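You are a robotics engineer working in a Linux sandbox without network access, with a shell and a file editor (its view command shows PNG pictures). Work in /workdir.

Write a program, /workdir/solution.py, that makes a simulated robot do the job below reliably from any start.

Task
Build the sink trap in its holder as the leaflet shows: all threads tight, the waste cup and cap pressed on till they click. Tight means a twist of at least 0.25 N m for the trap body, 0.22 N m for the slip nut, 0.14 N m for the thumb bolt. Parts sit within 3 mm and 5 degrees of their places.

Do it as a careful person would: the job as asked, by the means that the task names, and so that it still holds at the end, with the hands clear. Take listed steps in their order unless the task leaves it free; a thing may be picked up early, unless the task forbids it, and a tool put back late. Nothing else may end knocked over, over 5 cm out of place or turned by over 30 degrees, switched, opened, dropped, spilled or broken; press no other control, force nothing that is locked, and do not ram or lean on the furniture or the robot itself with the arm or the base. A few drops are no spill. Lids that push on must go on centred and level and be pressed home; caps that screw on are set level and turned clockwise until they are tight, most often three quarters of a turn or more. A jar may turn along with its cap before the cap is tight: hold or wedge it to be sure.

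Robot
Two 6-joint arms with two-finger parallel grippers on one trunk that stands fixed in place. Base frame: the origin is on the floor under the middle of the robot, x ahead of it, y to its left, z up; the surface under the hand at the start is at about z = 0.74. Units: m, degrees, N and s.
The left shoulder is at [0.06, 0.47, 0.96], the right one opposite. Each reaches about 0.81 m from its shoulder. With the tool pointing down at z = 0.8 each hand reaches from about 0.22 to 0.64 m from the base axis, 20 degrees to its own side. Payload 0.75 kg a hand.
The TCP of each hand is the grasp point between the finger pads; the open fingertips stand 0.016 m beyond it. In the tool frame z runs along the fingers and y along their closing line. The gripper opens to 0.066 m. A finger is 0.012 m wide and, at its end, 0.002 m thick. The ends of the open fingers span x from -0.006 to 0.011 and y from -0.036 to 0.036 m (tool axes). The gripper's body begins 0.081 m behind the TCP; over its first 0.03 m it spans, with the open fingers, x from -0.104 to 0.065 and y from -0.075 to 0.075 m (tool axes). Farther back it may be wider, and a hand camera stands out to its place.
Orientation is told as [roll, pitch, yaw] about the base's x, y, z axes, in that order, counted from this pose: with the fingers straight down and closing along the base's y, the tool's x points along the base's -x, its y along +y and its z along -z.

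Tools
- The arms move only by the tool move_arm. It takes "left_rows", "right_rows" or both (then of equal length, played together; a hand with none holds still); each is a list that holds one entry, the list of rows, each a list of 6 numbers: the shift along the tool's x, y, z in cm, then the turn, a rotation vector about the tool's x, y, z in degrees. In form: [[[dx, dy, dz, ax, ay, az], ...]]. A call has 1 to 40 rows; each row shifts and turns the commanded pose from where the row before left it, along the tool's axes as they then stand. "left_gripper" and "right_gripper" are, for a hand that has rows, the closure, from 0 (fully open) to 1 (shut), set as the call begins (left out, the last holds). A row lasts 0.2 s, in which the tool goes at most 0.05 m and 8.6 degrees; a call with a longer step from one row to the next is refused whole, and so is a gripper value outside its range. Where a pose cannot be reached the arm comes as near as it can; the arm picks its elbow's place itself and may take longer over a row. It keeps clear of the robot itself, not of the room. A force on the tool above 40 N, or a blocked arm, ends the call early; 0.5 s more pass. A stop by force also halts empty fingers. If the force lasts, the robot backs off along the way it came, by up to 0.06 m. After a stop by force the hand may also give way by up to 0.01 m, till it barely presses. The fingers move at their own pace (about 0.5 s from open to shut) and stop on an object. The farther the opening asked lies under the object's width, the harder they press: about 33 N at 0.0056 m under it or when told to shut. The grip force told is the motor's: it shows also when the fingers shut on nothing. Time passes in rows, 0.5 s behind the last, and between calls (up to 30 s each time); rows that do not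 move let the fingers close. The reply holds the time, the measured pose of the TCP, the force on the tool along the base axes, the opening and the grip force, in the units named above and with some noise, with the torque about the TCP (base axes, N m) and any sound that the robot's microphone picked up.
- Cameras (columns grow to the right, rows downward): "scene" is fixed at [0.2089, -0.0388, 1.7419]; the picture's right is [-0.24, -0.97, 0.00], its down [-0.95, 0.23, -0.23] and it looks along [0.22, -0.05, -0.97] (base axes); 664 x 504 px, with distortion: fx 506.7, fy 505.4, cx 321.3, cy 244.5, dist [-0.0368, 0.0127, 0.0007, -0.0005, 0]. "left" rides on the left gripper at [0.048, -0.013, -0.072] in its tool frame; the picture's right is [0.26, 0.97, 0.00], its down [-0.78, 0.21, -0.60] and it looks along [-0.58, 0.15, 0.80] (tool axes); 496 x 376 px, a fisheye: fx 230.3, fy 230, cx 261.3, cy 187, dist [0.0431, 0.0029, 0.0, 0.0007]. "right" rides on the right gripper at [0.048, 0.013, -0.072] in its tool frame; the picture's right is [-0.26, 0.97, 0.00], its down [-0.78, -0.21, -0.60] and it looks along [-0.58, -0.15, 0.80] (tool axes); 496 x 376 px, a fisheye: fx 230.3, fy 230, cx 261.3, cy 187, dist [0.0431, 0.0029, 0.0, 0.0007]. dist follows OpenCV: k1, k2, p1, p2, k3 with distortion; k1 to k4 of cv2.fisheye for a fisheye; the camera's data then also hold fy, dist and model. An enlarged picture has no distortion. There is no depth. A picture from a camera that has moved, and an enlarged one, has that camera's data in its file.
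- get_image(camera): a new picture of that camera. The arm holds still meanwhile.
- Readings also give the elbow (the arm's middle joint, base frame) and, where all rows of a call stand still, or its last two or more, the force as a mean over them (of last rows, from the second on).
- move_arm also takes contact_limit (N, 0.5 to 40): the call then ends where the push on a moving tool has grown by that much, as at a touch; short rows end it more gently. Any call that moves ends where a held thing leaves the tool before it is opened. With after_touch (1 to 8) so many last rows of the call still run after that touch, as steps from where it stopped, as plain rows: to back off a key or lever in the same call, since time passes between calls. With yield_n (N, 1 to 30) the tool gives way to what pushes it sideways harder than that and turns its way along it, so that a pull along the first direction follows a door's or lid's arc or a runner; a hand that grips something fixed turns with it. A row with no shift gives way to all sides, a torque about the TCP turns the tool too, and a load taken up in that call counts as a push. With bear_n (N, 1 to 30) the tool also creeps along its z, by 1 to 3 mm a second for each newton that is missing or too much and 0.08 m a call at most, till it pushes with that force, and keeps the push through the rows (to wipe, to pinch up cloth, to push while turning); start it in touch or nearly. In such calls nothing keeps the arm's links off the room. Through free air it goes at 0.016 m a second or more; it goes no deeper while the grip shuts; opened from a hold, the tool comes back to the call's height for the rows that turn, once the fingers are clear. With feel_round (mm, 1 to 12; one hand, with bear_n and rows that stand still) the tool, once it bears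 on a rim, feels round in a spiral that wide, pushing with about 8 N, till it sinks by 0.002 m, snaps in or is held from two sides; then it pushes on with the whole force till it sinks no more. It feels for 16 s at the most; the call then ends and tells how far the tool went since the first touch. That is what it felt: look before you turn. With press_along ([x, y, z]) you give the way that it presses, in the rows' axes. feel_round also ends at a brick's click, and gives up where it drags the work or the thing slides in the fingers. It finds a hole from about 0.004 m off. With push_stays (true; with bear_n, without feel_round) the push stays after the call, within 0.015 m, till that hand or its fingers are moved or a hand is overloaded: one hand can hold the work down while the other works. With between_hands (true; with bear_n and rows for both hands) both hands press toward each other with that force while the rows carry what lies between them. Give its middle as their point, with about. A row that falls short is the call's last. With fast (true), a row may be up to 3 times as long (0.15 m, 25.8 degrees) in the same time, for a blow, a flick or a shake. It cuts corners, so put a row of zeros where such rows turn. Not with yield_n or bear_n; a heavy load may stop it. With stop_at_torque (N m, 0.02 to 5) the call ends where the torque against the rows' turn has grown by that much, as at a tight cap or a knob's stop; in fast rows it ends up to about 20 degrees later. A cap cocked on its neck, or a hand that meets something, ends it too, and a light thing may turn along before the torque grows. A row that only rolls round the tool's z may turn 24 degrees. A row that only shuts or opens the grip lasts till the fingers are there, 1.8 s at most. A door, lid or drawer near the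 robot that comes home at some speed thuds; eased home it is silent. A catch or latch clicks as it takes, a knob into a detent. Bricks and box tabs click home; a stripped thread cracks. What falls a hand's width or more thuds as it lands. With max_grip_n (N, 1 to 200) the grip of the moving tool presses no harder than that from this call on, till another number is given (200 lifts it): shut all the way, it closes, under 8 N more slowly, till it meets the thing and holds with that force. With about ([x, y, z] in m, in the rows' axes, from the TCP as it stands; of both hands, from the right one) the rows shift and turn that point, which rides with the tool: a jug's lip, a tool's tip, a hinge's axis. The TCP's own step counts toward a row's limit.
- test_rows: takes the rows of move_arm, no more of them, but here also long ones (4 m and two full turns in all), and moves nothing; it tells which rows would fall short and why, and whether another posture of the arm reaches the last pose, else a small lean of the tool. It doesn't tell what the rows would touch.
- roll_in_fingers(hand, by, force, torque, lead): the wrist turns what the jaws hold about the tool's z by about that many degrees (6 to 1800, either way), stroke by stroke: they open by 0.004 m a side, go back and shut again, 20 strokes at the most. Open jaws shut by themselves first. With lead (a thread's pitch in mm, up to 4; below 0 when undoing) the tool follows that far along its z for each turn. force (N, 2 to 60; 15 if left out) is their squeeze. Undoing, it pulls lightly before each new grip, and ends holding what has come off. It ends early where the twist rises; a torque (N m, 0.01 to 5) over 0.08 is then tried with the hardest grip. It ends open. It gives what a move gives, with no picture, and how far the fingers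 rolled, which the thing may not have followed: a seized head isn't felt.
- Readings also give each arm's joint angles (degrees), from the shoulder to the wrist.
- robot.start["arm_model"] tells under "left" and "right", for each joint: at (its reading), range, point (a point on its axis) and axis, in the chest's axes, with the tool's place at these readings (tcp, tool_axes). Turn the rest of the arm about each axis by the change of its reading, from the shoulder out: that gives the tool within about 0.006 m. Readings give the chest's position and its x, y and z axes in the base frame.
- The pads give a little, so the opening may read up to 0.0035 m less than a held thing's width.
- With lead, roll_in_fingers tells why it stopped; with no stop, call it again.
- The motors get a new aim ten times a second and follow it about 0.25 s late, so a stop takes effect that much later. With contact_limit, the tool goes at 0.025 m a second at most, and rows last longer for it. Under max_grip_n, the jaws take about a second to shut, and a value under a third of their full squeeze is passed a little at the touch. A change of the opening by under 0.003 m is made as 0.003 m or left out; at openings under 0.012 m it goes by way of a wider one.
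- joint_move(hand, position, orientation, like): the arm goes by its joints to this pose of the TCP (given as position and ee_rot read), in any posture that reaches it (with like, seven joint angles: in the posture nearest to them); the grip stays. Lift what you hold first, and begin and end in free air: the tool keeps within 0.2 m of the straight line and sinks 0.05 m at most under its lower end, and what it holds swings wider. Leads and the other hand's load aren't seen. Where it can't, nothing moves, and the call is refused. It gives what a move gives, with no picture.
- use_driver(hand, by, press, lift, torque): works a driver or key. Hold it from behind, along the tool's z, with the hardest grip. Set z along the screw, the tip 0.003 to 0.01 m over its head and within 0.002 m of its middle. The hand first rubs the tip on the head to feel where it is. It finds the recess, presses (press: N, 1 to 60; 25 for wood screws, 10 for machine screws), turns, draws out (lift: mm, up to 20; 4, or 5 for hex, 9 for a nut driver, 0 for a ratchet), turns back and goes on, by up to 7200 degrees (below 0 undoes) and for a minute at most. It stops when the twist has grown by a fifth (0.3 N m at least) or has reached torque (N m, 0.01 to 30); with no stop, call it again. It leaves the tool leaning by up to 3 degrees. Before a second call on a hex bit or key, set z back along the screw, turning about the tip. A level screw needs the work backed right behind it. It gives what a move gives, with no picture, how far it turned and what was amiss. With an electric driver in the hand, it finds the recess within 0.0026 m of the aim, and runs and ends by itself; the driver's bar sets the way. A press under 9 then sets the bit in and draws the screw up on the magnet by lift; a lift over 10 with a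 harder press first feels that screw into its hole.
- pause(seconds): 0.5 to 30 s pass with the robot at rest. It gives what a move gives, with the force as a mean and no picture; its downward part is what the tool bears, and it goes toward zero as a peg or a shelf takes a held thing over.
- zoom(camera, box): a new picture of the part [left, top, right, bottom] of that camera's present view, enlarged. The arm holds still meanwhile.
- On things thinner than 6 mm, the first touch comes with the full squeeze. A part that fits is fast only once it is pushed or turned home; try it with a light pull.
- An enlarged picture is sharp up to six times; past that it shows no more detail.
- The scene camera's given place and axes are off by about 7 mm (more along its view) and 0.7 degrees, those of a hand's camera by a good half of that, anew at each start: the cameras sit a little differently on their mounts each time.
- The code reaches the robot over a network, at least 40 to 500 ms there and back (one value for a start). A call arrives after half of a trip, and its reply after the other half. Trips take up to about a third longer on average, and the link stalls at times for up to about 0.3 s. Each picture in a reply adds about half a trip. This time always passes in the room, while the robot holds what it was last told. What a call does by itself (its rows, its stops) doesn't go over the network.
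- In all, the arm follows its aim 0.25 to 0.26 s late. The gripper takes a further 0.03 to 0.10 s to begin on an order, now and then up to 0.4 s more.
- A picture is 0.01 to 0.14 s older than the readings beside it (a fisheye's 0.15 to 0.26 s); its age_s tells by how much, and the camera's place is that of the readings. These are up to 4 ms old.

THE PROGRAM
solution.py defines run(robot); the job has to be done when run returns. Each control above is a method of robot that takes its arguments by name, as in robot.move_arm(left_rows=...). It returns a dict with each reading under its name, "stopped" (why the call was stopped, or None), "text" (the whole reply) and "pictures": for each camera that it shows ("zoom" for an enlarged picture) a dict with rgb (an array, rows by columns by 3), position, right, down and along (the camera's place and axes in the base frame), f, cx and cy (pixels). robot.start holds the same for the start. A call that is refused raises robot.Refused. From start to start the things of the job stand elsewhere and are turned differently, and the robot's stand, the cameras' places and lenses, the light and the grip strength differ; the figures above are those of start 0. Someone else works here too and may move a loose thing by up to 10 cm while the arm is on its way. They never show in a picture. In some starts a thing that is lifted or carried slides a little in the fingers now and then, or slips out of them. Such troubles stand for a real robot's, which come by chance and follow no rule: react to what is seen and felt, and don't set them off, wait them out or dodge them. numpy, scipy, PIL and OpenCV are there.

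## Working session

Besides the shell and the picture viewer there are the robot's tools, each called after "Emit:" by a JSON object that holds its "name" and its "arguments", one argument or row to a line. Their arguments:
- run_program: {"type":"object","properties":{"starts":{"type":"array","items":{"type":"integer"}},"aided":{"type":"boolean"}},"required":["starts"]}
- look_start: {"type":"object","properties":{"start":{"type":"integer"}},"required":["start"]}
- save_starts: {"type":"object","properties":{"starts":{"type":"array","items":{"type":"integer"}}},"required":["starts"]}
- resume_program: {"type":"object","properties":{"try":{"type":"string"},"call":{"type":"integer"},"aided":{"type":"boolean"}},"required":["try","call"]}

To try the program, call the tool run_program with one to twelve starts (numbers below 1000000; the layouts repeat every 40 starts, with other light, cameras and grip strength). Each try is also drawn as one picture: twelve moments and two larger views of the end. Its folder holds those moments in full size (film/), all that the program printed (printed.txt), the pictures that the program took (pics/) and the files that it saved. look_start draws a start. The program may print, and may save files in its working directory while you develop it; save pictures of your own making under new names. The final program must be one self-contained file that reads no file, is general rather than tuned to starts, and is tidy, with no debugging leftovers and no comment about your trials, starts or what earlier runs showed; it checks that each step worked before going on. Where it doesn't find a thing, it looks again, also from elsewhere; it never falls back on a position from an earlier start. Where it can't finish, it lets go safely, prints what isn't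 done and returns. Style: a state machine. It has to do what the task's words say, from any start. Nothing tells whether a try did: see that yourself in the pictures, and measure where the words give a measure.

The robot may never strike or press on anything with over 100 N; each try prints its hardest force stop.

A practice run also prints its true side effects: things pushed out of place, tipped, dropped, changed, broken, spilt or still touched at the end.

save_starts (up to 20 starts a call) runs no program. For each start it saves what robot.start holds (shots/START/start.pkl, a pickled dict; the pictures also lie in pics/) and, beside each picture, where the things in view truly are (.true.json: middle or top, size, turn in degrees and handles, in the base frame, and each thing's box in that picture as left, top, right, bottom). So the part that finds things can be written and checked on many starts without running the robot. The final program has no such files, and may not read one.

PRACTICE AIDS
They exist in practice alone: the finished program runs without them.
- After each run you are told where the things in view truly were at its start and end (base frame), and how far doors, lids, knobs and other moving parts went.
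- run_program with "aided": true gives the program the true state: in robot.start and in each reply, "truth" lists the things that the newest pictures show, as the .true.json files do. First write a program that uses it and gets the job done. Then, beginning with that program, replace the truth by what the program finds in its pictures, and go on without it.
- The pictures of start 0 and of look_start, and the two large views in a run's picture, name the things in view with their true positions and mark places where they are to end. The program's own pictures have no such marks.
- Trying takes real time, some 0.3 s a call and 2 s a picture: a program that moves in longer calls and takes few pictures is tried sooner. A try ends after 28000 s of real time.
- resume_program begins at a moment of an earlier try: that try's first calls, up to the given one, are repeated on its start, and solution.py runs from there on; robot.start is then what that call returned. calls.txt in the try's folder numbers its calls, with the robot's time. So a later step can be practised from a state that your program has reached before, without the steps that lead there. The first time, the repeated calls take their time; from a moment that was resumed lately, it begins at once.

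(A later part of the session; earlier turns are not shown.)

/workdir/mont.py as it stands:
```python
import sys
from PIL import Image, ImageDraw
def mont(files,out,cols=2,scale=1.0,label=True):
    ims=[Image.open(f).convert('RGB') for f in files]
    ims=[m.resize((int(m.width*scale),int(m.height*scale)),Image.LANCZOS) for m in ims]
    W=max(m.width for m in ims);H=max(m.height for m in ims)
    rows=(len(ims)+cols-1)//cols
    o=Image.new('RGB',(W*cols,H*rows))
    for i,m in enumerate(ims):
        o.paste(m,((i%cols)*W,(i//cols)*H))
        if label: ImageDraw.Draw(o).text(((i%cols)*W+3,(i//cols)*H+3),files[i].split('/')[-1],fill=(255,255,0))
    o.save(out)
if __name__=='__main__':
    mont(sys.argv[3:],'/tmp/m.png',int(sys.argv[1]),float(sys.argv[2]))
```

```bash
cd /workdir; cat src/h_planning.py; 
```

```text
# ---------------------------------------------------------------------------------------- planning

STAND_OFF = 62 * MM
STEEPEST = 72 * DEG  # the most that a hand leans when it picks or places
LEEWAY = 3 * MM  # by which a part may sit deeper in the fingers than planned
STAGING_COST = 6.0  # of putting a part down to take it anew, in units of strain
SHARED_REACH = (0.38, 0.0)  # where both hands get at a thing most easily
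OUTLET_TO_THE_FRONT = np.pi + 7.5 * DEG  # how the trap body starts on its thread to end as the leaflet shows


@dataclass
class Pick:
    """How to take a part, and where to put it down if it does not go straight into the trap."""
    part: Part
    arm: Arm
    grip: Grip
    pose: np.ndarray  # of the part, among those that look alike
    tool: np.ndarray
    rest: np.ndarray


@dataclass
class Sweep:
    """How a hand holds a part in the trap, and over which headings it can turn it clockwise."""
    arm: Arm
    pitch: float
    flip: float
    start: float
    span: float
    cost: float


@cache
def grasps(part, grip):
    """The tool's poses in the part's frame, without those that differ only by the part's symmetry."""
    headings = circle(24)[:24 // part.sides] if part.sides else [0.0]
    return np.array([grip.tool(heading, pitch * DEG, flip)
                     for heading, pitch, flip in product(headings, grip.pitches, (0, np.pi))])


class Planner:
    """Chooses arms, grasps and paths by what they cost in strain and in closeness to other things."""

    def __init__(self, world, arms):
        self.world, self.arms = world, arms

    def crowding(self, centres, radii, near=(), others=(), margin=5 * MM):
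        """The cost of coming close to things, infinite at a touch. Fingers may come near some of them."""
        ground = self.world.ground_level(centres.reshape(-1, 3)).reshape(centres.shape[:-1])
        close = np.minimum(centres[..., 2] - radii - ground, clearance(centres, radii, near))
        apart = clearance(centres, radii, [*self.world.obstacles(but=near), *others], 4 * margin + 20 * MM)
        room = (np.minimum(apart, close + 5 * MM) / (margin + 0.4 * radii)).min(-1)
        touch = (np.minimum(apart, close) < 0.3 * radii - 0.5 * MM).any(-1)
        return np.where(touch, np.inf, 6 * np.maximum(1 - room, 0) ** 2)

    def costs(self, arm, tools, stand_offs, width, near=(), others=(), steepest=STEEPEST, margin=5 * MM):
        """The cost of bringing the tool to each pose from its stand-off; infinite where that cannot be."""
        pitch = np.pi - tilt_of(tools)
        costs, upright = np.full(pitch.shape, np.inf), pitch < steepest
        joints, before = arm.solve(tools[upright]), arm.solve(stand_offs[upright])
        effort = strain(joints) + strain(before) / 2 + ((pitch[upright] / steepest - 0.45) / 0.36) ** 2
        usable = (effort < 20) & (abs(joints - before).max(-1) < 60 * DEG)
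        effort[usable] += self.crowding(*arm.balls(joints[usable], width), near, others, margin)
        usable &= effort < 20
        effort[usable] += self.crowding(*arm.balls(before[usable], width), (), others, margin + 12 * MM) / 2
        costs[upright] = np.where(usable, effort, np.inf)
        return costs

    # Taking parts and bringing them in

    def resting_costs(self, arm, part, pose, tools, width):
        """For tool poses that hold the part where it rests outside the trap."""
        near = [Thing(part.name, part.shape, pose), *self.world.trap]
        return self.costs(arm, tools, backed(tools, STAND_OFF), width, near)

    def entering_costs(self, arm, part, held, width, leeway=0.0):
        """The part's spins on the trap's axis, and the cost of each with each way (columns) to hold it."""
        spins = circle(4) if part.sides == 4 else circle(24) + OUTLET_TO_THE_FRONT
        tools = (self.world.axis() @ shift(z=part.entry * MM + leeway) @ rz(spins))[:, None] @ held
        near = [*self.world.trap, Thing(part.name, part.shape, shift(z=-1))]
        costs = self.costs(arm, tools, raised(tools, (part.mouth + 30 - part.entry) * MM), width, near)
        costs += 1.5 * (tools[..., 2, 0] > 0)  # a camera on the high side sees little under the part
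        if part.turns:
            costs = 0.6 * costs + 0.2 * (np.roll(costs, 1, 0) + np.minimum(np.roll(costs, 2, 0), 30))
        if part.sides == 1:
            costs[1:] += 3 * STAGING_COST
        return spins, costs

    def rests(self, part, rolls, away_from=()):
        """Poses in which the part can be put down: for each way to turn it, a few level spots with room around."""
        world, rests = self.world, []
        spots = apply(world.board.pose, np.c_[grid(range(-8, 4), range(-18, 19)) * 0.02, np.zeros(444)])
        for point in away_from:
            spots = spots[norm(spots - point) > 0.16]
        spots[:, 2] = world.ground_level(spots, fittings=False)
        others = [world.fittings(), *world.obstacles(but=[part])]
        turns = list(rz(circle(4 if part.sides == 1 else 1))) if part.stands else []
        for roll in rolls:
            turns += list(rz(circle(8)) @ ry(np.pi / 2) @ rz(roll * DEG))
        for turn in grounded(part, turns):
            skin = apply(turn, part.shape.skin[::7])
            footprint = spots[:, None] + skin + 10 * MM * unit(skin * (1, 1, 0))
            levels = world.ground_level(footprint.reshape(-1, 3)).reshape(len(spots), -1)
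            room = clearance(spots[:, None] + skin, 0, others, 60 * MM).min(1)
            merit = room - 0.2 * norm(spots[:, :2] - SHARED_REACH)
            merit[(np.ptp(levels, axis=1) > MM) | (room < 15 * MM)] = -np.inf
            for _ in range(6):
                if np.isfinite(merit.max()):
                    rests.append(shift(*spots[merit.argmax()]) @ turn)
                    merit[norm(spots - spots[merit.argmax()]) < 0.1] = -np.inf
        return rests

    def put_down(self, arm, part, wanted):
        """Where the arm can let go of its load: in the wanted rest, a usual one, any one, or a little above one."""
        def cheapest(rest):
            poses = part.alike(rest)
            tools = poses @ inverse(arm.load.pose)
            costs = self.costs(arm, tools, backed(tools, STAND_OFF), arm.width + 16 * MM, self.world.trap)
            return costs.min(), poses[costs.argmin()]

        liked = [[] if wanted is None else [wanted], self.rests(part, part.lying)]
        others = product([self.rests(part, part.rolls)], LEEWAY * np.array([0, 1, 3, 7]))
        for rests, height in (*product(liked, (0, LEEWAY)), *others):
            cost, pose = min([(np.inf, None)] + [cheapest(raised(rest, height)) for rest in rests], key=itemgetter(0))
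            if np.isfinite(cost):
                return pose
        raise Setback("there is no place to put it down")

    def cost_of(self, pick, tool):
        """What a pick costs with the tool in this pose, now that the part has been seen from nearby."""
        part, pose = pick.part, self.world.loose[pick.part.name].pose
        cost = self.resting_costs(pick.arm, part, pose, tool[None], pick.grip.opening)[0]
        if pick.rest is None:
            cost += self.entering_costs(pick.arm, part, inverse(pose) @ tool[None], pick.grip.width * MM)[1].min()
        return cost

    def pick(self, part, restlessness=0.0, stagings=0, away_from=()):
        """A way to take a loose part and get it into the trap, or None.

        The usual grips come first, then all of them, and last of all with the fingers barely open.
        """
        pose, grips = self.world.loose[part.name].pose, part.grips + part.spare_grips
        narrow = tuple(replace(grip, play=9) for grip in grips)
        means = [(part.grips, pose, part.lying), *product((grips, narrow), part.either_way(pose), [part.rolls])]
        picks = (self.cheapest_pick(part, *one, restlessness, stagings, away_from) for one in means)
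        return next(filter(None, picks), None)

    def cheapest_pick(self, part, grips, pose, rolls, restlessness, stagings, away_from):
        """The cheapest pick with these grips and rests, or None; restlessness varies the choice.

        With points to get it away from, the part has to be put down on the way.
        """
        hands = list(product(self.arms, grips))
        ways = [(arm, grip, held) for arm, grip in hands for held in grasps(part, grip)]

        def holding(pose):
            return np.hstack([self.resting_costs(arm, part, pose, part.alike(pose)[:, None] @ grasps(part, grip),
                                                 grip.opening) for arm, grip in hands])

        taking = holding(pose)
        taking += restlessness * RANDOM.random(taking.shape)
        if not np.isfinite(taking.min()):
            return None
        entering = np.hstack([self.entering_costs(arm, part, grasps(part, grip), grip.width * MM)[1].min(0)
                              for arm, grip in hands])
        ahead, next_rests = entering + (np.inf if away_from else 0), [None] * len(ways)
        detour = STAGING_COST * (1 + stagings)
        rests = self.rests(part, rolls, away_from) if (taking + ahead).min() > detour + 1 else []
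        resting = np.array([holding(rest).min(0) for rest in rests])
        for _ in range(2 if rests else 0):
            staged = detour + resting + (resting + np.minimum(entering, ahead)).min(1)[:, None]
            for way in np.flatnonzero(staged.min(0) < ahead):
                ahead[way], next_rests[way] = staged[:, way].min(), rests[staged[:, way].argmin()]
        alike, way = np.unravel_index(np.argmin(taking + ahead), taking.shape)
        (arm, grip, held), turned = ways[way], part.alike(pose)[alike]
        if not np.isfinite(taking[alike, way] + ahead[way]):
            return None
        return Pick(part, arm, grip, spun_like(turned, pose), turned @ held, next_rests[way])

    def clearing(self, part):
        """A pick that takes away the neighbour which keeps the hands from a part, or None."""
        world = self.world
        point = part.middle(world.loose[part.name].pose)[:3, 3]
        neighbours = list(world.without(part).loose.values())
        for thing in sorted(neighbours, key=lambda thing: clearance(point, 0, [thing], enough=1.0))[:3]:
            if Planner(world.without(thing), self.arms).pick(part):
                pick = self.pick(PARTS[thing.name], away_from=[point, world.holder.pose[:3, 3]])
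                if pick:
                    return pick
        return None

    # Turning parts

    def sweep(self, arms, part, grip, others=()):
        """The best arm, pitch and range of headings for going round a part that is in the trap."""
        headings, sweeps = circle(72), []
        for arm, pitch, flip in product(arms, np.array(FROM_THE_TOP[:6]) * DEG, (0, np.pi)):
            tools = self.world.axis() @ shift(z=part.seat * MM) @ grip.tool(headings, pitch, flip)
            costs = self.costs(arm, tools, backed(tools, STAND_OFF), grip.opening, self.world.trap, others)
            for steps in range(6, 25, 2):
                windows = np.array([np.roll(costs, step) for step in range(steps + 1)])
                total = (windows.max(0) + windows.mean(0)) / 2 + 3 * 24 / steps + 1.5 * (flip > 0)
                sweeps.append(Sweep(arm, pitch, flip, headings[total.argmin()], steps * 5 * DEG, total.min()))
        return min(sweeps, key=lambda sweep: sweep.cost)

    def steadying(self, part):
        """For turning a part with one hand while the other holds the waste cup: sweep, helper, helper's grasp."""
        cup = PARTS["waste cup"]
        held = cup.grips[1].tool(circle(36)[:, None], np.array([52, 60, 68, 80, 90]) * DEG).reshape(-1, 4, 4)
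        held = shift(z=cup.seat * MM) @ np.vstack([held, held @ shift(*PAD) @ rz(np.pi) @ shift(*-PAD)])
        tools, plans = self.world.axis() @ held, []
        for arm, helper in permutations(self.arms):
            costs = self.costs(helper, tools, backed(tools, STAND_OFF), FULL_OPENING, self.world.trap,
                               steepest=150 * DEG)
            for k in np.argsort(costs)[:12:2]:
                if np.isfinite(costs[k]):
                    sweep = self.sweep([arm], part, part.grips[0], [helper.body(helper.solve(tools[k]))])
                    plans.append((costs[k] + sweep.cost, sweep, helper, held[k]))
        if not any(np.isfinite(plan[0]) for plan in plans):
            raise Setback("there is no room for both hands at the trap")
        return min(plans, key=itemgetter(0))[1:]

    # Getting about

    def viewpoint(self, point, distances, arms):
        """The arm and the tool pose from which a point is seen most easily."""
        aimed = shift(*point) @ hand_pose(circle(24)[:, None], np.array([8, 20, 32, 44]) * DEG)
        tools = np.vstack([backed(aimed, distance).reshape(-1, 4, 4) for distance in distances])
        costs = np.array([self.costs(arm, tools, tools, FULL_OPENING, margin=40 * MM) for arm in arms])
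        costs += 8 * norm(tools[:, :3, 3] - point)
        if not np.isfinite(costs.min()):
            raise Setback("no hand can get a look at the place")
        which, best = np.unravel_index(costs.argmin(), costs.shape)
        return arms[which], tools[best]

    def way_out(self, arm):
        """Where the hand goes to get clear of the work: back along its fingers or else up; with a load, up."""
        lowest = apply(arm.carried().pose, arm.load.shape.skin)[:, 2].min() if arm.load else arm.pad[2]
        lifted = raised(arm.tool, max(self.world.top_near(arm.pad) + 30 * MM - lowest, 10 * MM))
        ways = np.array([lifted] if arm.load else [backed(arm.tool, STAND_OFF), lifted, backed(arm.tool, 30 * MM)])
        others = [other.body() for other in self.arms if other is not arm]
        joints = arm.solve(ways)
        costs = np.minimum(strain(joints), 30) + np.where(np.isfinite(joints).all(1), 6 * np.arange(len(ways)), np.inf)
        costs += np.minimum(self.crowding(*arm.balls(np.nan_to_num(joints), arm.width), (), others), 60)
        return ways[costs.argmin()]

    def route(self, arm, goal, width):
        """Joint postures that lead the arm, its load and its fingers at this width clear of everything to the goal."""
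        if not np.isfinite(goal).all():
            raise Setback(f"the {arm.side} arm cannot reach so far")
        others = [other.body() for other in self.arms if other is not arm]
        ends = [arm.joints, goal]
        vias = [arm.solve(raised(arm.tool_at(end), height)) for end in ends for height in (0.05, 0.12, 0.22)]
        vias += [np.r_[end[0], np.array([-20, 100, 0, 70, 0]) * DEG] for end in ends]
        stops = ends + [via for via in vias if np.isfinite(strain(via))]

        def length(start, end):
            return norm((stops[end] - stops[start]) * (1, 1, 1, 0.4, 0.4, 0.4)) + 0.1

        @cache
        def risk(start, end):
            path = np.linspace(stops[start], stops[end], 2 + int(length(start, end) / (2.5 * DEG)))[1:]
            margin = (35 if arm.has_bearings else 45) * MM
            return self.crowding(*arm.balls(path, width, loaded=True), (), others, margin).sum() / 4

        def total(measure, path):
            return sum(map(measure, path, path[1:]))

        paths = [(0, *between, 1) for count in range(4) for between in permutations(range(2, len(stops)), count)]
        least, best = np.inf, None
        for path in sorted(paths, key=partial(total, length)):
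            if total(length, path) < least and total(length, path) + total(risk, path) < least:
                least, best = total(length, path) + total(risk, path), path
        if best is None:
            raise Setback(f"the {arm.side} arm finds no free way")
        return [stops[stop] for stop in best[1:]]


def parking(arm, eye):
    """The arm's resting posture beside the board, and the one that hides least from the scene camera."""
    inward = -np.sign(SHOULDERS[arm.side][1])
    postures = [backward(arm.side, shift(0.40, -0.52 * inward, 1.02) @ hand_pose(0.0, 10 * DEG))]
    postures += [np.array([waist * inward, -25, 115, 0, 90, 0]) * DEG for waist in (0, -60, 80)]
    rays = unit(np.c_[grid(np.linspace(0.26, 0.66, 9), np.linspace(-0.48, 0.36, 18)), np.full(162, BOARD_TOP)] - eye)
    centres, radii = arm.balls(np.array(postures), FULL_OPENING)
    covered = (norm(np.cross((centres - eye)[:, :, None], rays)) < radii[:, None] + 10 * MM).any(1).sum(1)
    return postures[0], postures[np.argmin(covered + np.arange(len(postures)) * 1.5)]
```

```bash
cd /workdir; cat src/e_parts.py; 
```

```text
# ------------------------------------------------------------------------------------------- parts

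FROM_THE_TOP = (8, 20, 28, 36, 44, 52, 60, 68)  # angles between the fingers and the part's axis
FROM_THE_SIDE = (80, 90, 100)
FROM_THE_FOOT = (112, 124, 136, 148)
FROM_ALL_OVER = FROM_THE_TOP[4:] + FROM_THE_SIDE + FROM_THE_FOOT[:3]


@dataclass(frozen=True)
class Grip:
    """The pad's height on the part's axis, the width that the fingers read there, and how they may come."""
    height: float
    width: float
    pitches: tuple = FROM_THE_TOP
    aside: float = 0.0
    play: float = 18.0  # by how much the open fingers are wider

    @property
    def opening(self):
        return min((self.width + self.play) * MM, FULL_OPENING)

    def holds(self, width):
        return abs(width - self.width * MM) < min(3.5, 0.7 * self.width) * MM

    def tool(self, heading, pitch, flip=0.0):
        """The tool's pose in the part's frame."""
        return rz(heading) @ shift(0, self.aside * MM, self.height * MM) @ hand_pose(0.0, pitch, flip)


@dataclass(eq=False)
class Part:
    """One step of the leaflet. Heights are those of the part's foot above the board."""
    name: str
    shape: Shape
    colour: str
    joining: str  # set down, dropped over a neck, pressed or screwed
    mouth: float  # where it first meets the trap on its way down
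    entry: float  # how far down it goes without force
    seat: float  # where it ends
    grips: tuple
    spare_grips: tuple = ()  # for where the usual ones find no room
    sides: int = 0  # in how many turns about its axis it is alike; 0 if round
    reversible: bool = False  # whether it looks the same upside down
    lying: tuple = ()  # the rolls at which it can lie on its side
    stands: bool = True
    most_tilt: float = 7.0  # that it may seem to have in the trap
    sliding_lead: float = 0.0  # the evidence that it takes to believe that it slid, if little of it shows in the hand
    toppled: tuple = ()  # the height of its middle and its lean where it can fall over within the trap
    turns: float = 0.0
    tight: float = 0.0  # N m
    steadied: bool = False  # whether the other hand must keep the part below from turning along
    poke: Grip = None  # how the fingers push it home, or a ring to the middle, without holding it

    @property
    def height(self):
        return self.shape.bounds[1][2]

    def middle(self, pose):
        return pose @ shift(z=self.height / 2)

    def sits_right(self, pose, level):
        """For its pose on the trap's axis. A thin ring may hang on its way, since the next part takes it down."""
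        x, y, z = apply(pose, self.height * UP) - self.height * UP
        highest = max(level + (4 if self.turns else 2.5) * MM, (self.mouth - 2) * MM if self.height < 10 * MM else 0)
        return np.hypot(x, y) < (5 if self.turns else 3) * MM and tilt_of(pose) < self.most_tilt * DEG and z < highest

    def rivals(self, pose):
        """Nearby poses that a fit may have missed: spun if the part is not round, leaning if it is flat."""
        if self.sides:
            steps = np.arange(7, 180 / self.sides, 7) * DEG
            return pose @ rz(np.c_[steps, -steps].ravel())
        ways = circle(6 if self.height < 18 * MM else 0)
        return self.middle(pose) @ rz(ways) @ ry(4 * DEG) @ rz(-ways) @ shift(z=-self.height / 2)

    def toppled_poses(self, axis):
        height, lean = self.toppled
        return axis @ rz(circle(18)) @ shift(3 * MM, 0, height * MM) @ ry(lean * DEG) @ shift(z=-self.height / 2)

    def alike(self, pose):
        """The poses that are as good as this one."""
        return pose @ rz(circle(self.sides or 24))

    def either_way(self, pose):
        """The pose, and the one with the ends swapped if these look the same."""
        return [pose] + [pose @ shift(z=self.height) @ rx(np.pi)] * self.reversible

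    @property
    def rolls(self):
        """The rolls at which it can be laid on its side if nothing else helps."""
        return self.lying or (() if self.height < 18 * MM else (0, 30, 60) if self.sides else (0,))


WALL_GRIPS = tuple(Grip(6, 2.4, aside=aside, play=14) for aside in (26.5, -26.5))
STEPS = (
    Part("sediment cup", SEDIMENT_CUP, "pale", "set", 28, 10, 10,
         (Grip(53, 47), Grip(30, 55, FROM_THE_SIDE + FROM_THE_FOOT)), spare_grips=(Grip(36, 55),), sides=4),
    Part("lower sealing ring", SEALING_RING, "black", "drop", 66, 67, 54, WALL_GRIPS,
         reversible=True, poke=Grip(8, 56)),
    Part("trap body", TRAP_BODY, "pale", "screw", 66, 66, 58.5,
         (Grip(64.2, 38.5), Grip(5, 55.5, FROM_THE_SIDE + FROM_THE_FOOT)), sides=1,
         lying=(77, -77), turns=3.01, tight=0.25),
    Part("dip tube", DIP_TUBE, "pale", "set", 126, 91, 91,
         (Grip(82, 31), Grip(47.5, 31, FROM_THE_SIDE)), reversible=True, lying=(0,),
         spare_grips=tuple(Grip(height, 31, FROM_ALL_OVER) for height in (68, 47.5))),
    Part("red washer", RED_WASHER, "red", "set", 186, 126, 126, (Grip(7.5, 39),), reversible=True),
    Part("slip nut", SLIP_NUT, "pale", "screw", 186, 125, 117,
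         (Grip(12.7, 47.6), Grip(7.3, 47.6, FROM_THE_FOOT)), turns=3.05, tight=0.22),
    Part("waste cup", WASTE_CUP, "pale", "press", 186, 175, 171.5,
         (Grip(30.7, 55.3), Grip(26, 55.3, FROM_THE_SIDE + FROM_THE_FOOT)), poke=Grip(44, 46.5)),
    Part("upper sealing ring", SEALING_RING, "black", "drop", 212.5, 213.5, 209.4, WALL_GRIPS,
         reversible=True, most_tilt=1.8, poke=Grip(-1, 56)),
    Part("waste strainer", STRAINER, "pale", "set", 212.5, 199, 199, (Grip(17.7, 58),), most_tilt=1.8),
    Part("thumb bolt", THUMB_BOLT, "gold", "screw", 203, 194, 189.2,
         (Grip(36.7, 18.5), Grip(26, 18.5, FROM_THE_SIDE + FROM_THE_FOOT)),
         spare_grips=tuple(Grip(height, 18.5, FROM_ALL_OVER) for height in (17, 26, 36.7)),
         lying=(0,), stands=False, sliding_lead=7, toppled=(215, 54), turns=4.75, tight=0.14, steadied=True),
    Part("waste cap", WASTE_CAP, "pale", "press", 231, 224, 222, (Grip(9.2, 41),), poke=Grip(19.5, 8)),
)
PARTS = {part.name: part for part in STEPS}


class World:
    """Where the board, the holder, the parts that are in the trap and the loose ones are believed to be."""

    def __init__(self):
        self.board = Thing("board", BOARD, np.eye(4))
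        self.holder = Thing("holder", HOLDER, np.eye(4))
        self.leaflet = Thing("leaflet", LEAFLET, np.eye(4))
        self.trap = []
        self.levels = {}  # the height above the board of each part in the trap
        self.loose, self.last_loose = {}, {}
        self.scene_mending = None  # the motion from the scene camera's told pose to its true one
        self.steadied = False  # whether a hand holds the trap

    def without(self, gone):
        """The world as it would be without a loose part."""
        world = copy(self)
        world.loose = {name: thing for name, thing in self.loose.items() if name != gone.name}
        return world

    def fittings(self):
        return Thing("fittings", BOARD_FITTINGS, self.board.pose)

    def obstacles(self, but=()):
        things = [Thing("stand", ROBOT_STAND, np.eye(4)), Thing("post", BOLT_POST, self.board.pose @ BOLT_POST_PLACE),
                  self.leaflet, self.holder, *self.trap, *self.loose.values()]
        return [thing for thing in things if thing.name not in [other.name for other in but]]

    def area_round(self, point, reach):
        """The corners of a square in the board's frame."""
        return apply(inverse(self.board.pose), point)[:2] + [(-reach,), (reach,)]

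    def top_near(self, point):
        """The height of the highest thing under a hand that is at this point."""
        skins = [apply(thing.pose, thing.shape.skin) for thing in (*self.trap, *self.loose.values())]
        return max(skin[norm((skin - point)[:, :2]) < 50 * MM, 2].max(initial=BOARD_TOP + 10 * MM)
                   for skin in skins + [point[None] - UP])

    def ground_level(self, points, inset=0.0, fittings=True):
        """The height of what lies under each point: the table, the board, the holder or the board's fittings."""
        level = np.full(len(points), TABLE_TOP)
        for thing in [self.board, self.holder] + [self.fittings()] * fittings:
            x, y, _ = apply(inverse(thing.pose), points).T
            for (x0, x1), (y0, y1), (_, top) in thing.shape.boxes:
                over = (x > x0 + inset) & (x < x1 - inset) & (y > y0 + inset) & (y < y1 - inset)
                level[over] = np.maximum(level[over], BOARD_TOP + top)
        return level

    def rested(self, part, pose, level_within=4):
        """The pose made level if it nearly is, and lowered or raised till the part touches the ground."""
        middle = part.middle(pose)[:3, 3]
        if middle[2] > BOARD_TOP + 58 * MM:
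            return pose
        lean = tilt_of(pose) - np.round(tilt_of(pose) / (np.pi / 2)) * np.pi / 2
        if abs(lean) < level_within * DEG:
            pose = twisted(pose, np.r_[unit(np.cross(pose[:3, 2], UP)) * lean, 0, 0, 0], middle)
        skin = apply(pose, part.shape.skin)
        return raised(pose, (self.ground_level(skin, 0.5 * MM, fittings=part.joining == "drop") - skin[:, 2]).max())

    def axis(self, but=None):
        """The trap's axis at the board's level, as its highest rigid part gives it, turned like the holder."""
        rigid = [thing for thing in self.trap if PARTS[thing.name].height > 10 * MM and thing is not but]
        if not rigid:
            return self.holder.pose
        top = max(rigid, key=lambda thing: self.levels[thing.name] + PARTS[thing.name].height)
        return top.pose @ shift(z=-self.levels[top.name]) @ rz(yaw_of(self.holder.pose) - yaw_of(top.pose))

    def note_loose(self, part, pose):
        self.loose[part.name] = self.last_loose[part.name] = Thing(part.name, part.shape, pose)

    def foot_first(self, part, pose):
        """Of two ends that look alike, the foot is the one nearer to where the part last stood, or to the board."""
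        before, ends = self.last_loose.get(part.name, self.board).pose, np.outer((0, part.height), UP)
        return min(part.either_way(pose), key=lambda one: norm(apply(one, ends) - apply(before, ends)).sum())

    def sort_rings(self):
        """Of two loose rings, the left one is to go in first."""
        rings = [thing for thing in self.loose.values() if thing.shape is SEALING_RING]
        if len(rings) == 2:
            right, left = sorted((ring.pose for ring in rings), key=lambda pose: pose[1, 3])
            self.loose["lower sealing ring"].pose, self.loose["upper sealing ring"].pose = left, right

    def put_in_trap(self, part, level, yaw):
        self.take_from_trap(part)
        axis = self.axis()
        self.trap.append(Thing(part.name, part.shape, axis @ shift(z=level) @ rz(yaw - yaw_of(axis))))
        self.levels[part.name] = level

    def take_from_trap(self, part):
        self.trap = [thing for thing in self.trap if thing.name != part.name]

    def in_trap(self, part):
        return next((thing for thing in self.trap if thing.name == part.name), None)

    def straighten(self):
        """Stands the trap upright on its foot, as it does when left alone."""
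        if self.trap and not self.steadied:
            foot = np.clip(apply(inverse(self.holder.pose), self.trap[0].pose[:3, 3]), -1.5 * MM, 1.5 * MM)
            x, y, _ = apply(self.holder.pose, foot)
            for thing in self.trap:
                thing.pose = shift(x, y, BOARD_TOP + self.levels[thing.name]) @ rz(yaw_of(thing.pose))
```

```bash
cd /workdir; grep -n "left the tool" runs/052_start349/calls.txt | tail -3 | cut -c1-200; grep -n "left the tool" runs/052_start336/calls.txt | cut -c1-200; ls runs/052_start349/film runs/052_start349 | head -40; ls runs/052_start349/pics/*.png | sort -V | tail -62 | head -24 | tr '\n' ' '; cat test/again.py | head -60
```

```text
runs/052_start349:
calls.txt
film
film.png
pics
printed.txt
solution.py

runs/052_start349/film:
00_0s.png
01_77s.png
02_135s.png
03_255s.png
04_402s.png
05_622s.png
06_855s.png
07_1108s.png
08_1371s.png
09_1686s.png
10_2098s.png
11_2589s.png
runs/052_start349/pics/1013_zoom.png runs/052_start349/pics/1015_zoom.png runs/052_start349/pics/1018_zoom.png runs/052_start349/pics/1021_zoom.png runs/052_start349/pics/1024_zoom.png runs/052_start349/pics/1027_zoom.png runs/052_start349/pics/1029_zoom.png runs/052_start349/pics/1034_zoom.png runs/052_start349/pics/1036_zoom.png runs/052_start349/pics/1040_zoom.png runs/052_start349/pics/1041_zoom.png runs/052_start349/pics/1042_zoom.png runs/052_start349/pics/1043_zoom.png runs/052_start349/pics/1044_zoom.png runs/052_start349/pics/1045_zoom.png runs/052_start349/pics/1046_zoom.png runs/052_start349/pics/1047_zoom.png runs/052_start349/pics/1048_zoom.png runs/052_start349/pics/1049_zoom.png runs/052_start349/pics/1050_zoom.png runs/052_start349/pics/1051_zoom.png runs/052_start349/pics/1052_zoom.png runs/052_start349/pics/1053_zoom.png runs/052_start349/pics/1054_zoom.png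 """replay a final run's pictures: again.py RUN NPICS"""
import sys,glob,json,pickle,os
from PIL import Image
RUN=sys.argv[1]; N=int(sys.argv[2])
exec(open(os.environ.get('SOL',RUN+'/solution.py')).read())
cv2.setNumThreads(1)
np.set_printoptions(precision=1,suppress=True,linewidth=200)
def pic(f):
    d=json.load(open(f[:-4]+'.json')); d['rgb']=np.array(Image.open(f).convert('RGB')); d['file']=f; return d
files=sorted(glob.glob(RUN+'/pics/*_zoom.png'))
S0=pickle.load(open('/workdir/shots/0/start.pkl','rb'))
class Stop(BaseException): pass
class R:
    class Refused(Exception): pass
    start={**S0,'pictures':{c:pic(f'{RUN}/pics/000_{c}.png') for c in('scene','left','right')}}
NOM={}
for side in SHOULDERS:
    class T: robot=type('x',(),{'start':S0}); readings=S0
    NOM[side]=Arm(T,side).mount
Q={s:backward(s,View.of(R.start['pictures'][s]).pose@inverse(NOM[s])) for s in SHOULDERS}; W={s:.066 for s in SHOULDERS}
Arm.joints=property(lambda s:Q[s.side].copy()); Arm.told_pose=property(lambda s:forward(s.side,Q[s.side])); Arm.width=property(lambda s:W[s.side])
def follow(s,path,free=True,wrench=None,opening=None,force=None):
    Q[s.side]=path[-1]
    if opening is not None: W[s.side]=opening
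Arm.follow=follow; Arm.jump=lambda s,q:Q.__setitem__(s.side,q)
def send(s,aims,opening=None,force=None):
    if opening is not None: W[s.side]=opening or job.pick.grip.width*MM
Arm.send=send
K=[0]
def zoom(s,camera,box):
    if K[0]>=N: raise Stop
    p=pic(files[K[0]]); K[0]+=1; v=View.of(p,s.gains[camera])
    if camera!='scene':
        t=v.pose@inverse(NOM[camera]); print(os.path.basename(p['file']),camera,'off',(t-forward(camera,Q[camera]))[:3,3]*1e3); Q[camera]=backward(camera,t)
    return v
Link.zoom=zoom
_look=look
def look(view,arm,other,world,focus=None,doubt=()):
    T0=arm.tool; f0=focus.pose if focus else None; fit=_look(view,arm,other,world,focus,doubt); d=twist_between(T0,arm.tool)
    print(f'  look q{fit.quality():.2f} d{norm(d[:3])/DEG:.1f} {d[3:]*1e3}',f'focus {fit.quality([focus]):.2f} moved {(focus.pose-f0)[:3,3]*1e3} at {apply(inverse(world.holder.pose),focus.pose[:3,3])*1e3} tilt {tilt_of(focus.pose)/DEG:.1f} yaw {yaw_of(focus.pose)/DEG:.0f} in tool {apply(inverse(arm.tool),focus.pose[:3,3])*1e3}' if focus else '')
    im=fit.view.rgb.copy(); things=[world.board,world.holder,*world.trap,*world.loose.values()]
    P,_,o=outline(fit.view,things,[arm.gripper()],5)
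    for u,i in zip(fit.view.pixels(P),o): cv2.circle(im,tuple(int(round(x*16)) for x in u),12,[(0,255,0),(255,0,255),(255,255,0)][i%3],-1,cv2.LINE_AA,4)
    cv2.imwrite(f'/tmp/a{K[0]}.png',im[...,::-1]); return fit
_cal=Arm.calibrate
def cal(s): m=s.mount; _cal(s); d=twist_between(m,s.mount); print('  cal',s.side,s.calibrated,d[:3]/DEG,d[3:]*1e3)
Arm.calibrate=cal
_pick=Planner.pick
def pk(s,part,*a,**k):
    r=_pick(s,part,*a,**k)
    if r: h=inverse(r.pose)@r.tool; print('  pick',part.name,r.arm.side,r.grip,round((np.pi-tilt_of(h))/DEG),h[2,0]>0,np.degrees(r.arm.solve(r.tool)),'at',apply(inverse(s.world.holder.pose),r.pose[:3,3])*1e3)
    return r
Planner.pick=pk
job=Job(R)
try: job.run(job.prepare)
except Stop: pass
if os.environ.get('EXTRA'):
    a=job.pick.arm; w=job.world; th=w.loose.get('sediment cup') or Thing('sediment cup',SEDIMENT_CUP,w.holder.pose@shift(.051,.1247)); w.loose[th.name]=th
    files[K[0]:]=[os.environ['EXTRA']]; N+=1; W['left']=.0659
    fit=look(a.picture(),a,job.hands.other(a),w,th,(3,1.5)); print('pad in part',apply(inverse(th.pose),a.pad)*1e3,(np.pi-tilt_of(a.tool))/DEG)
```

```bash
cd /workdir; python3 mont.py 6 0.45 $(ls runs/052_start349/pics/*.png | sort -V | tail -130 | awk 'NR%3==0' | head -42)
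```

```text
(no output)
```

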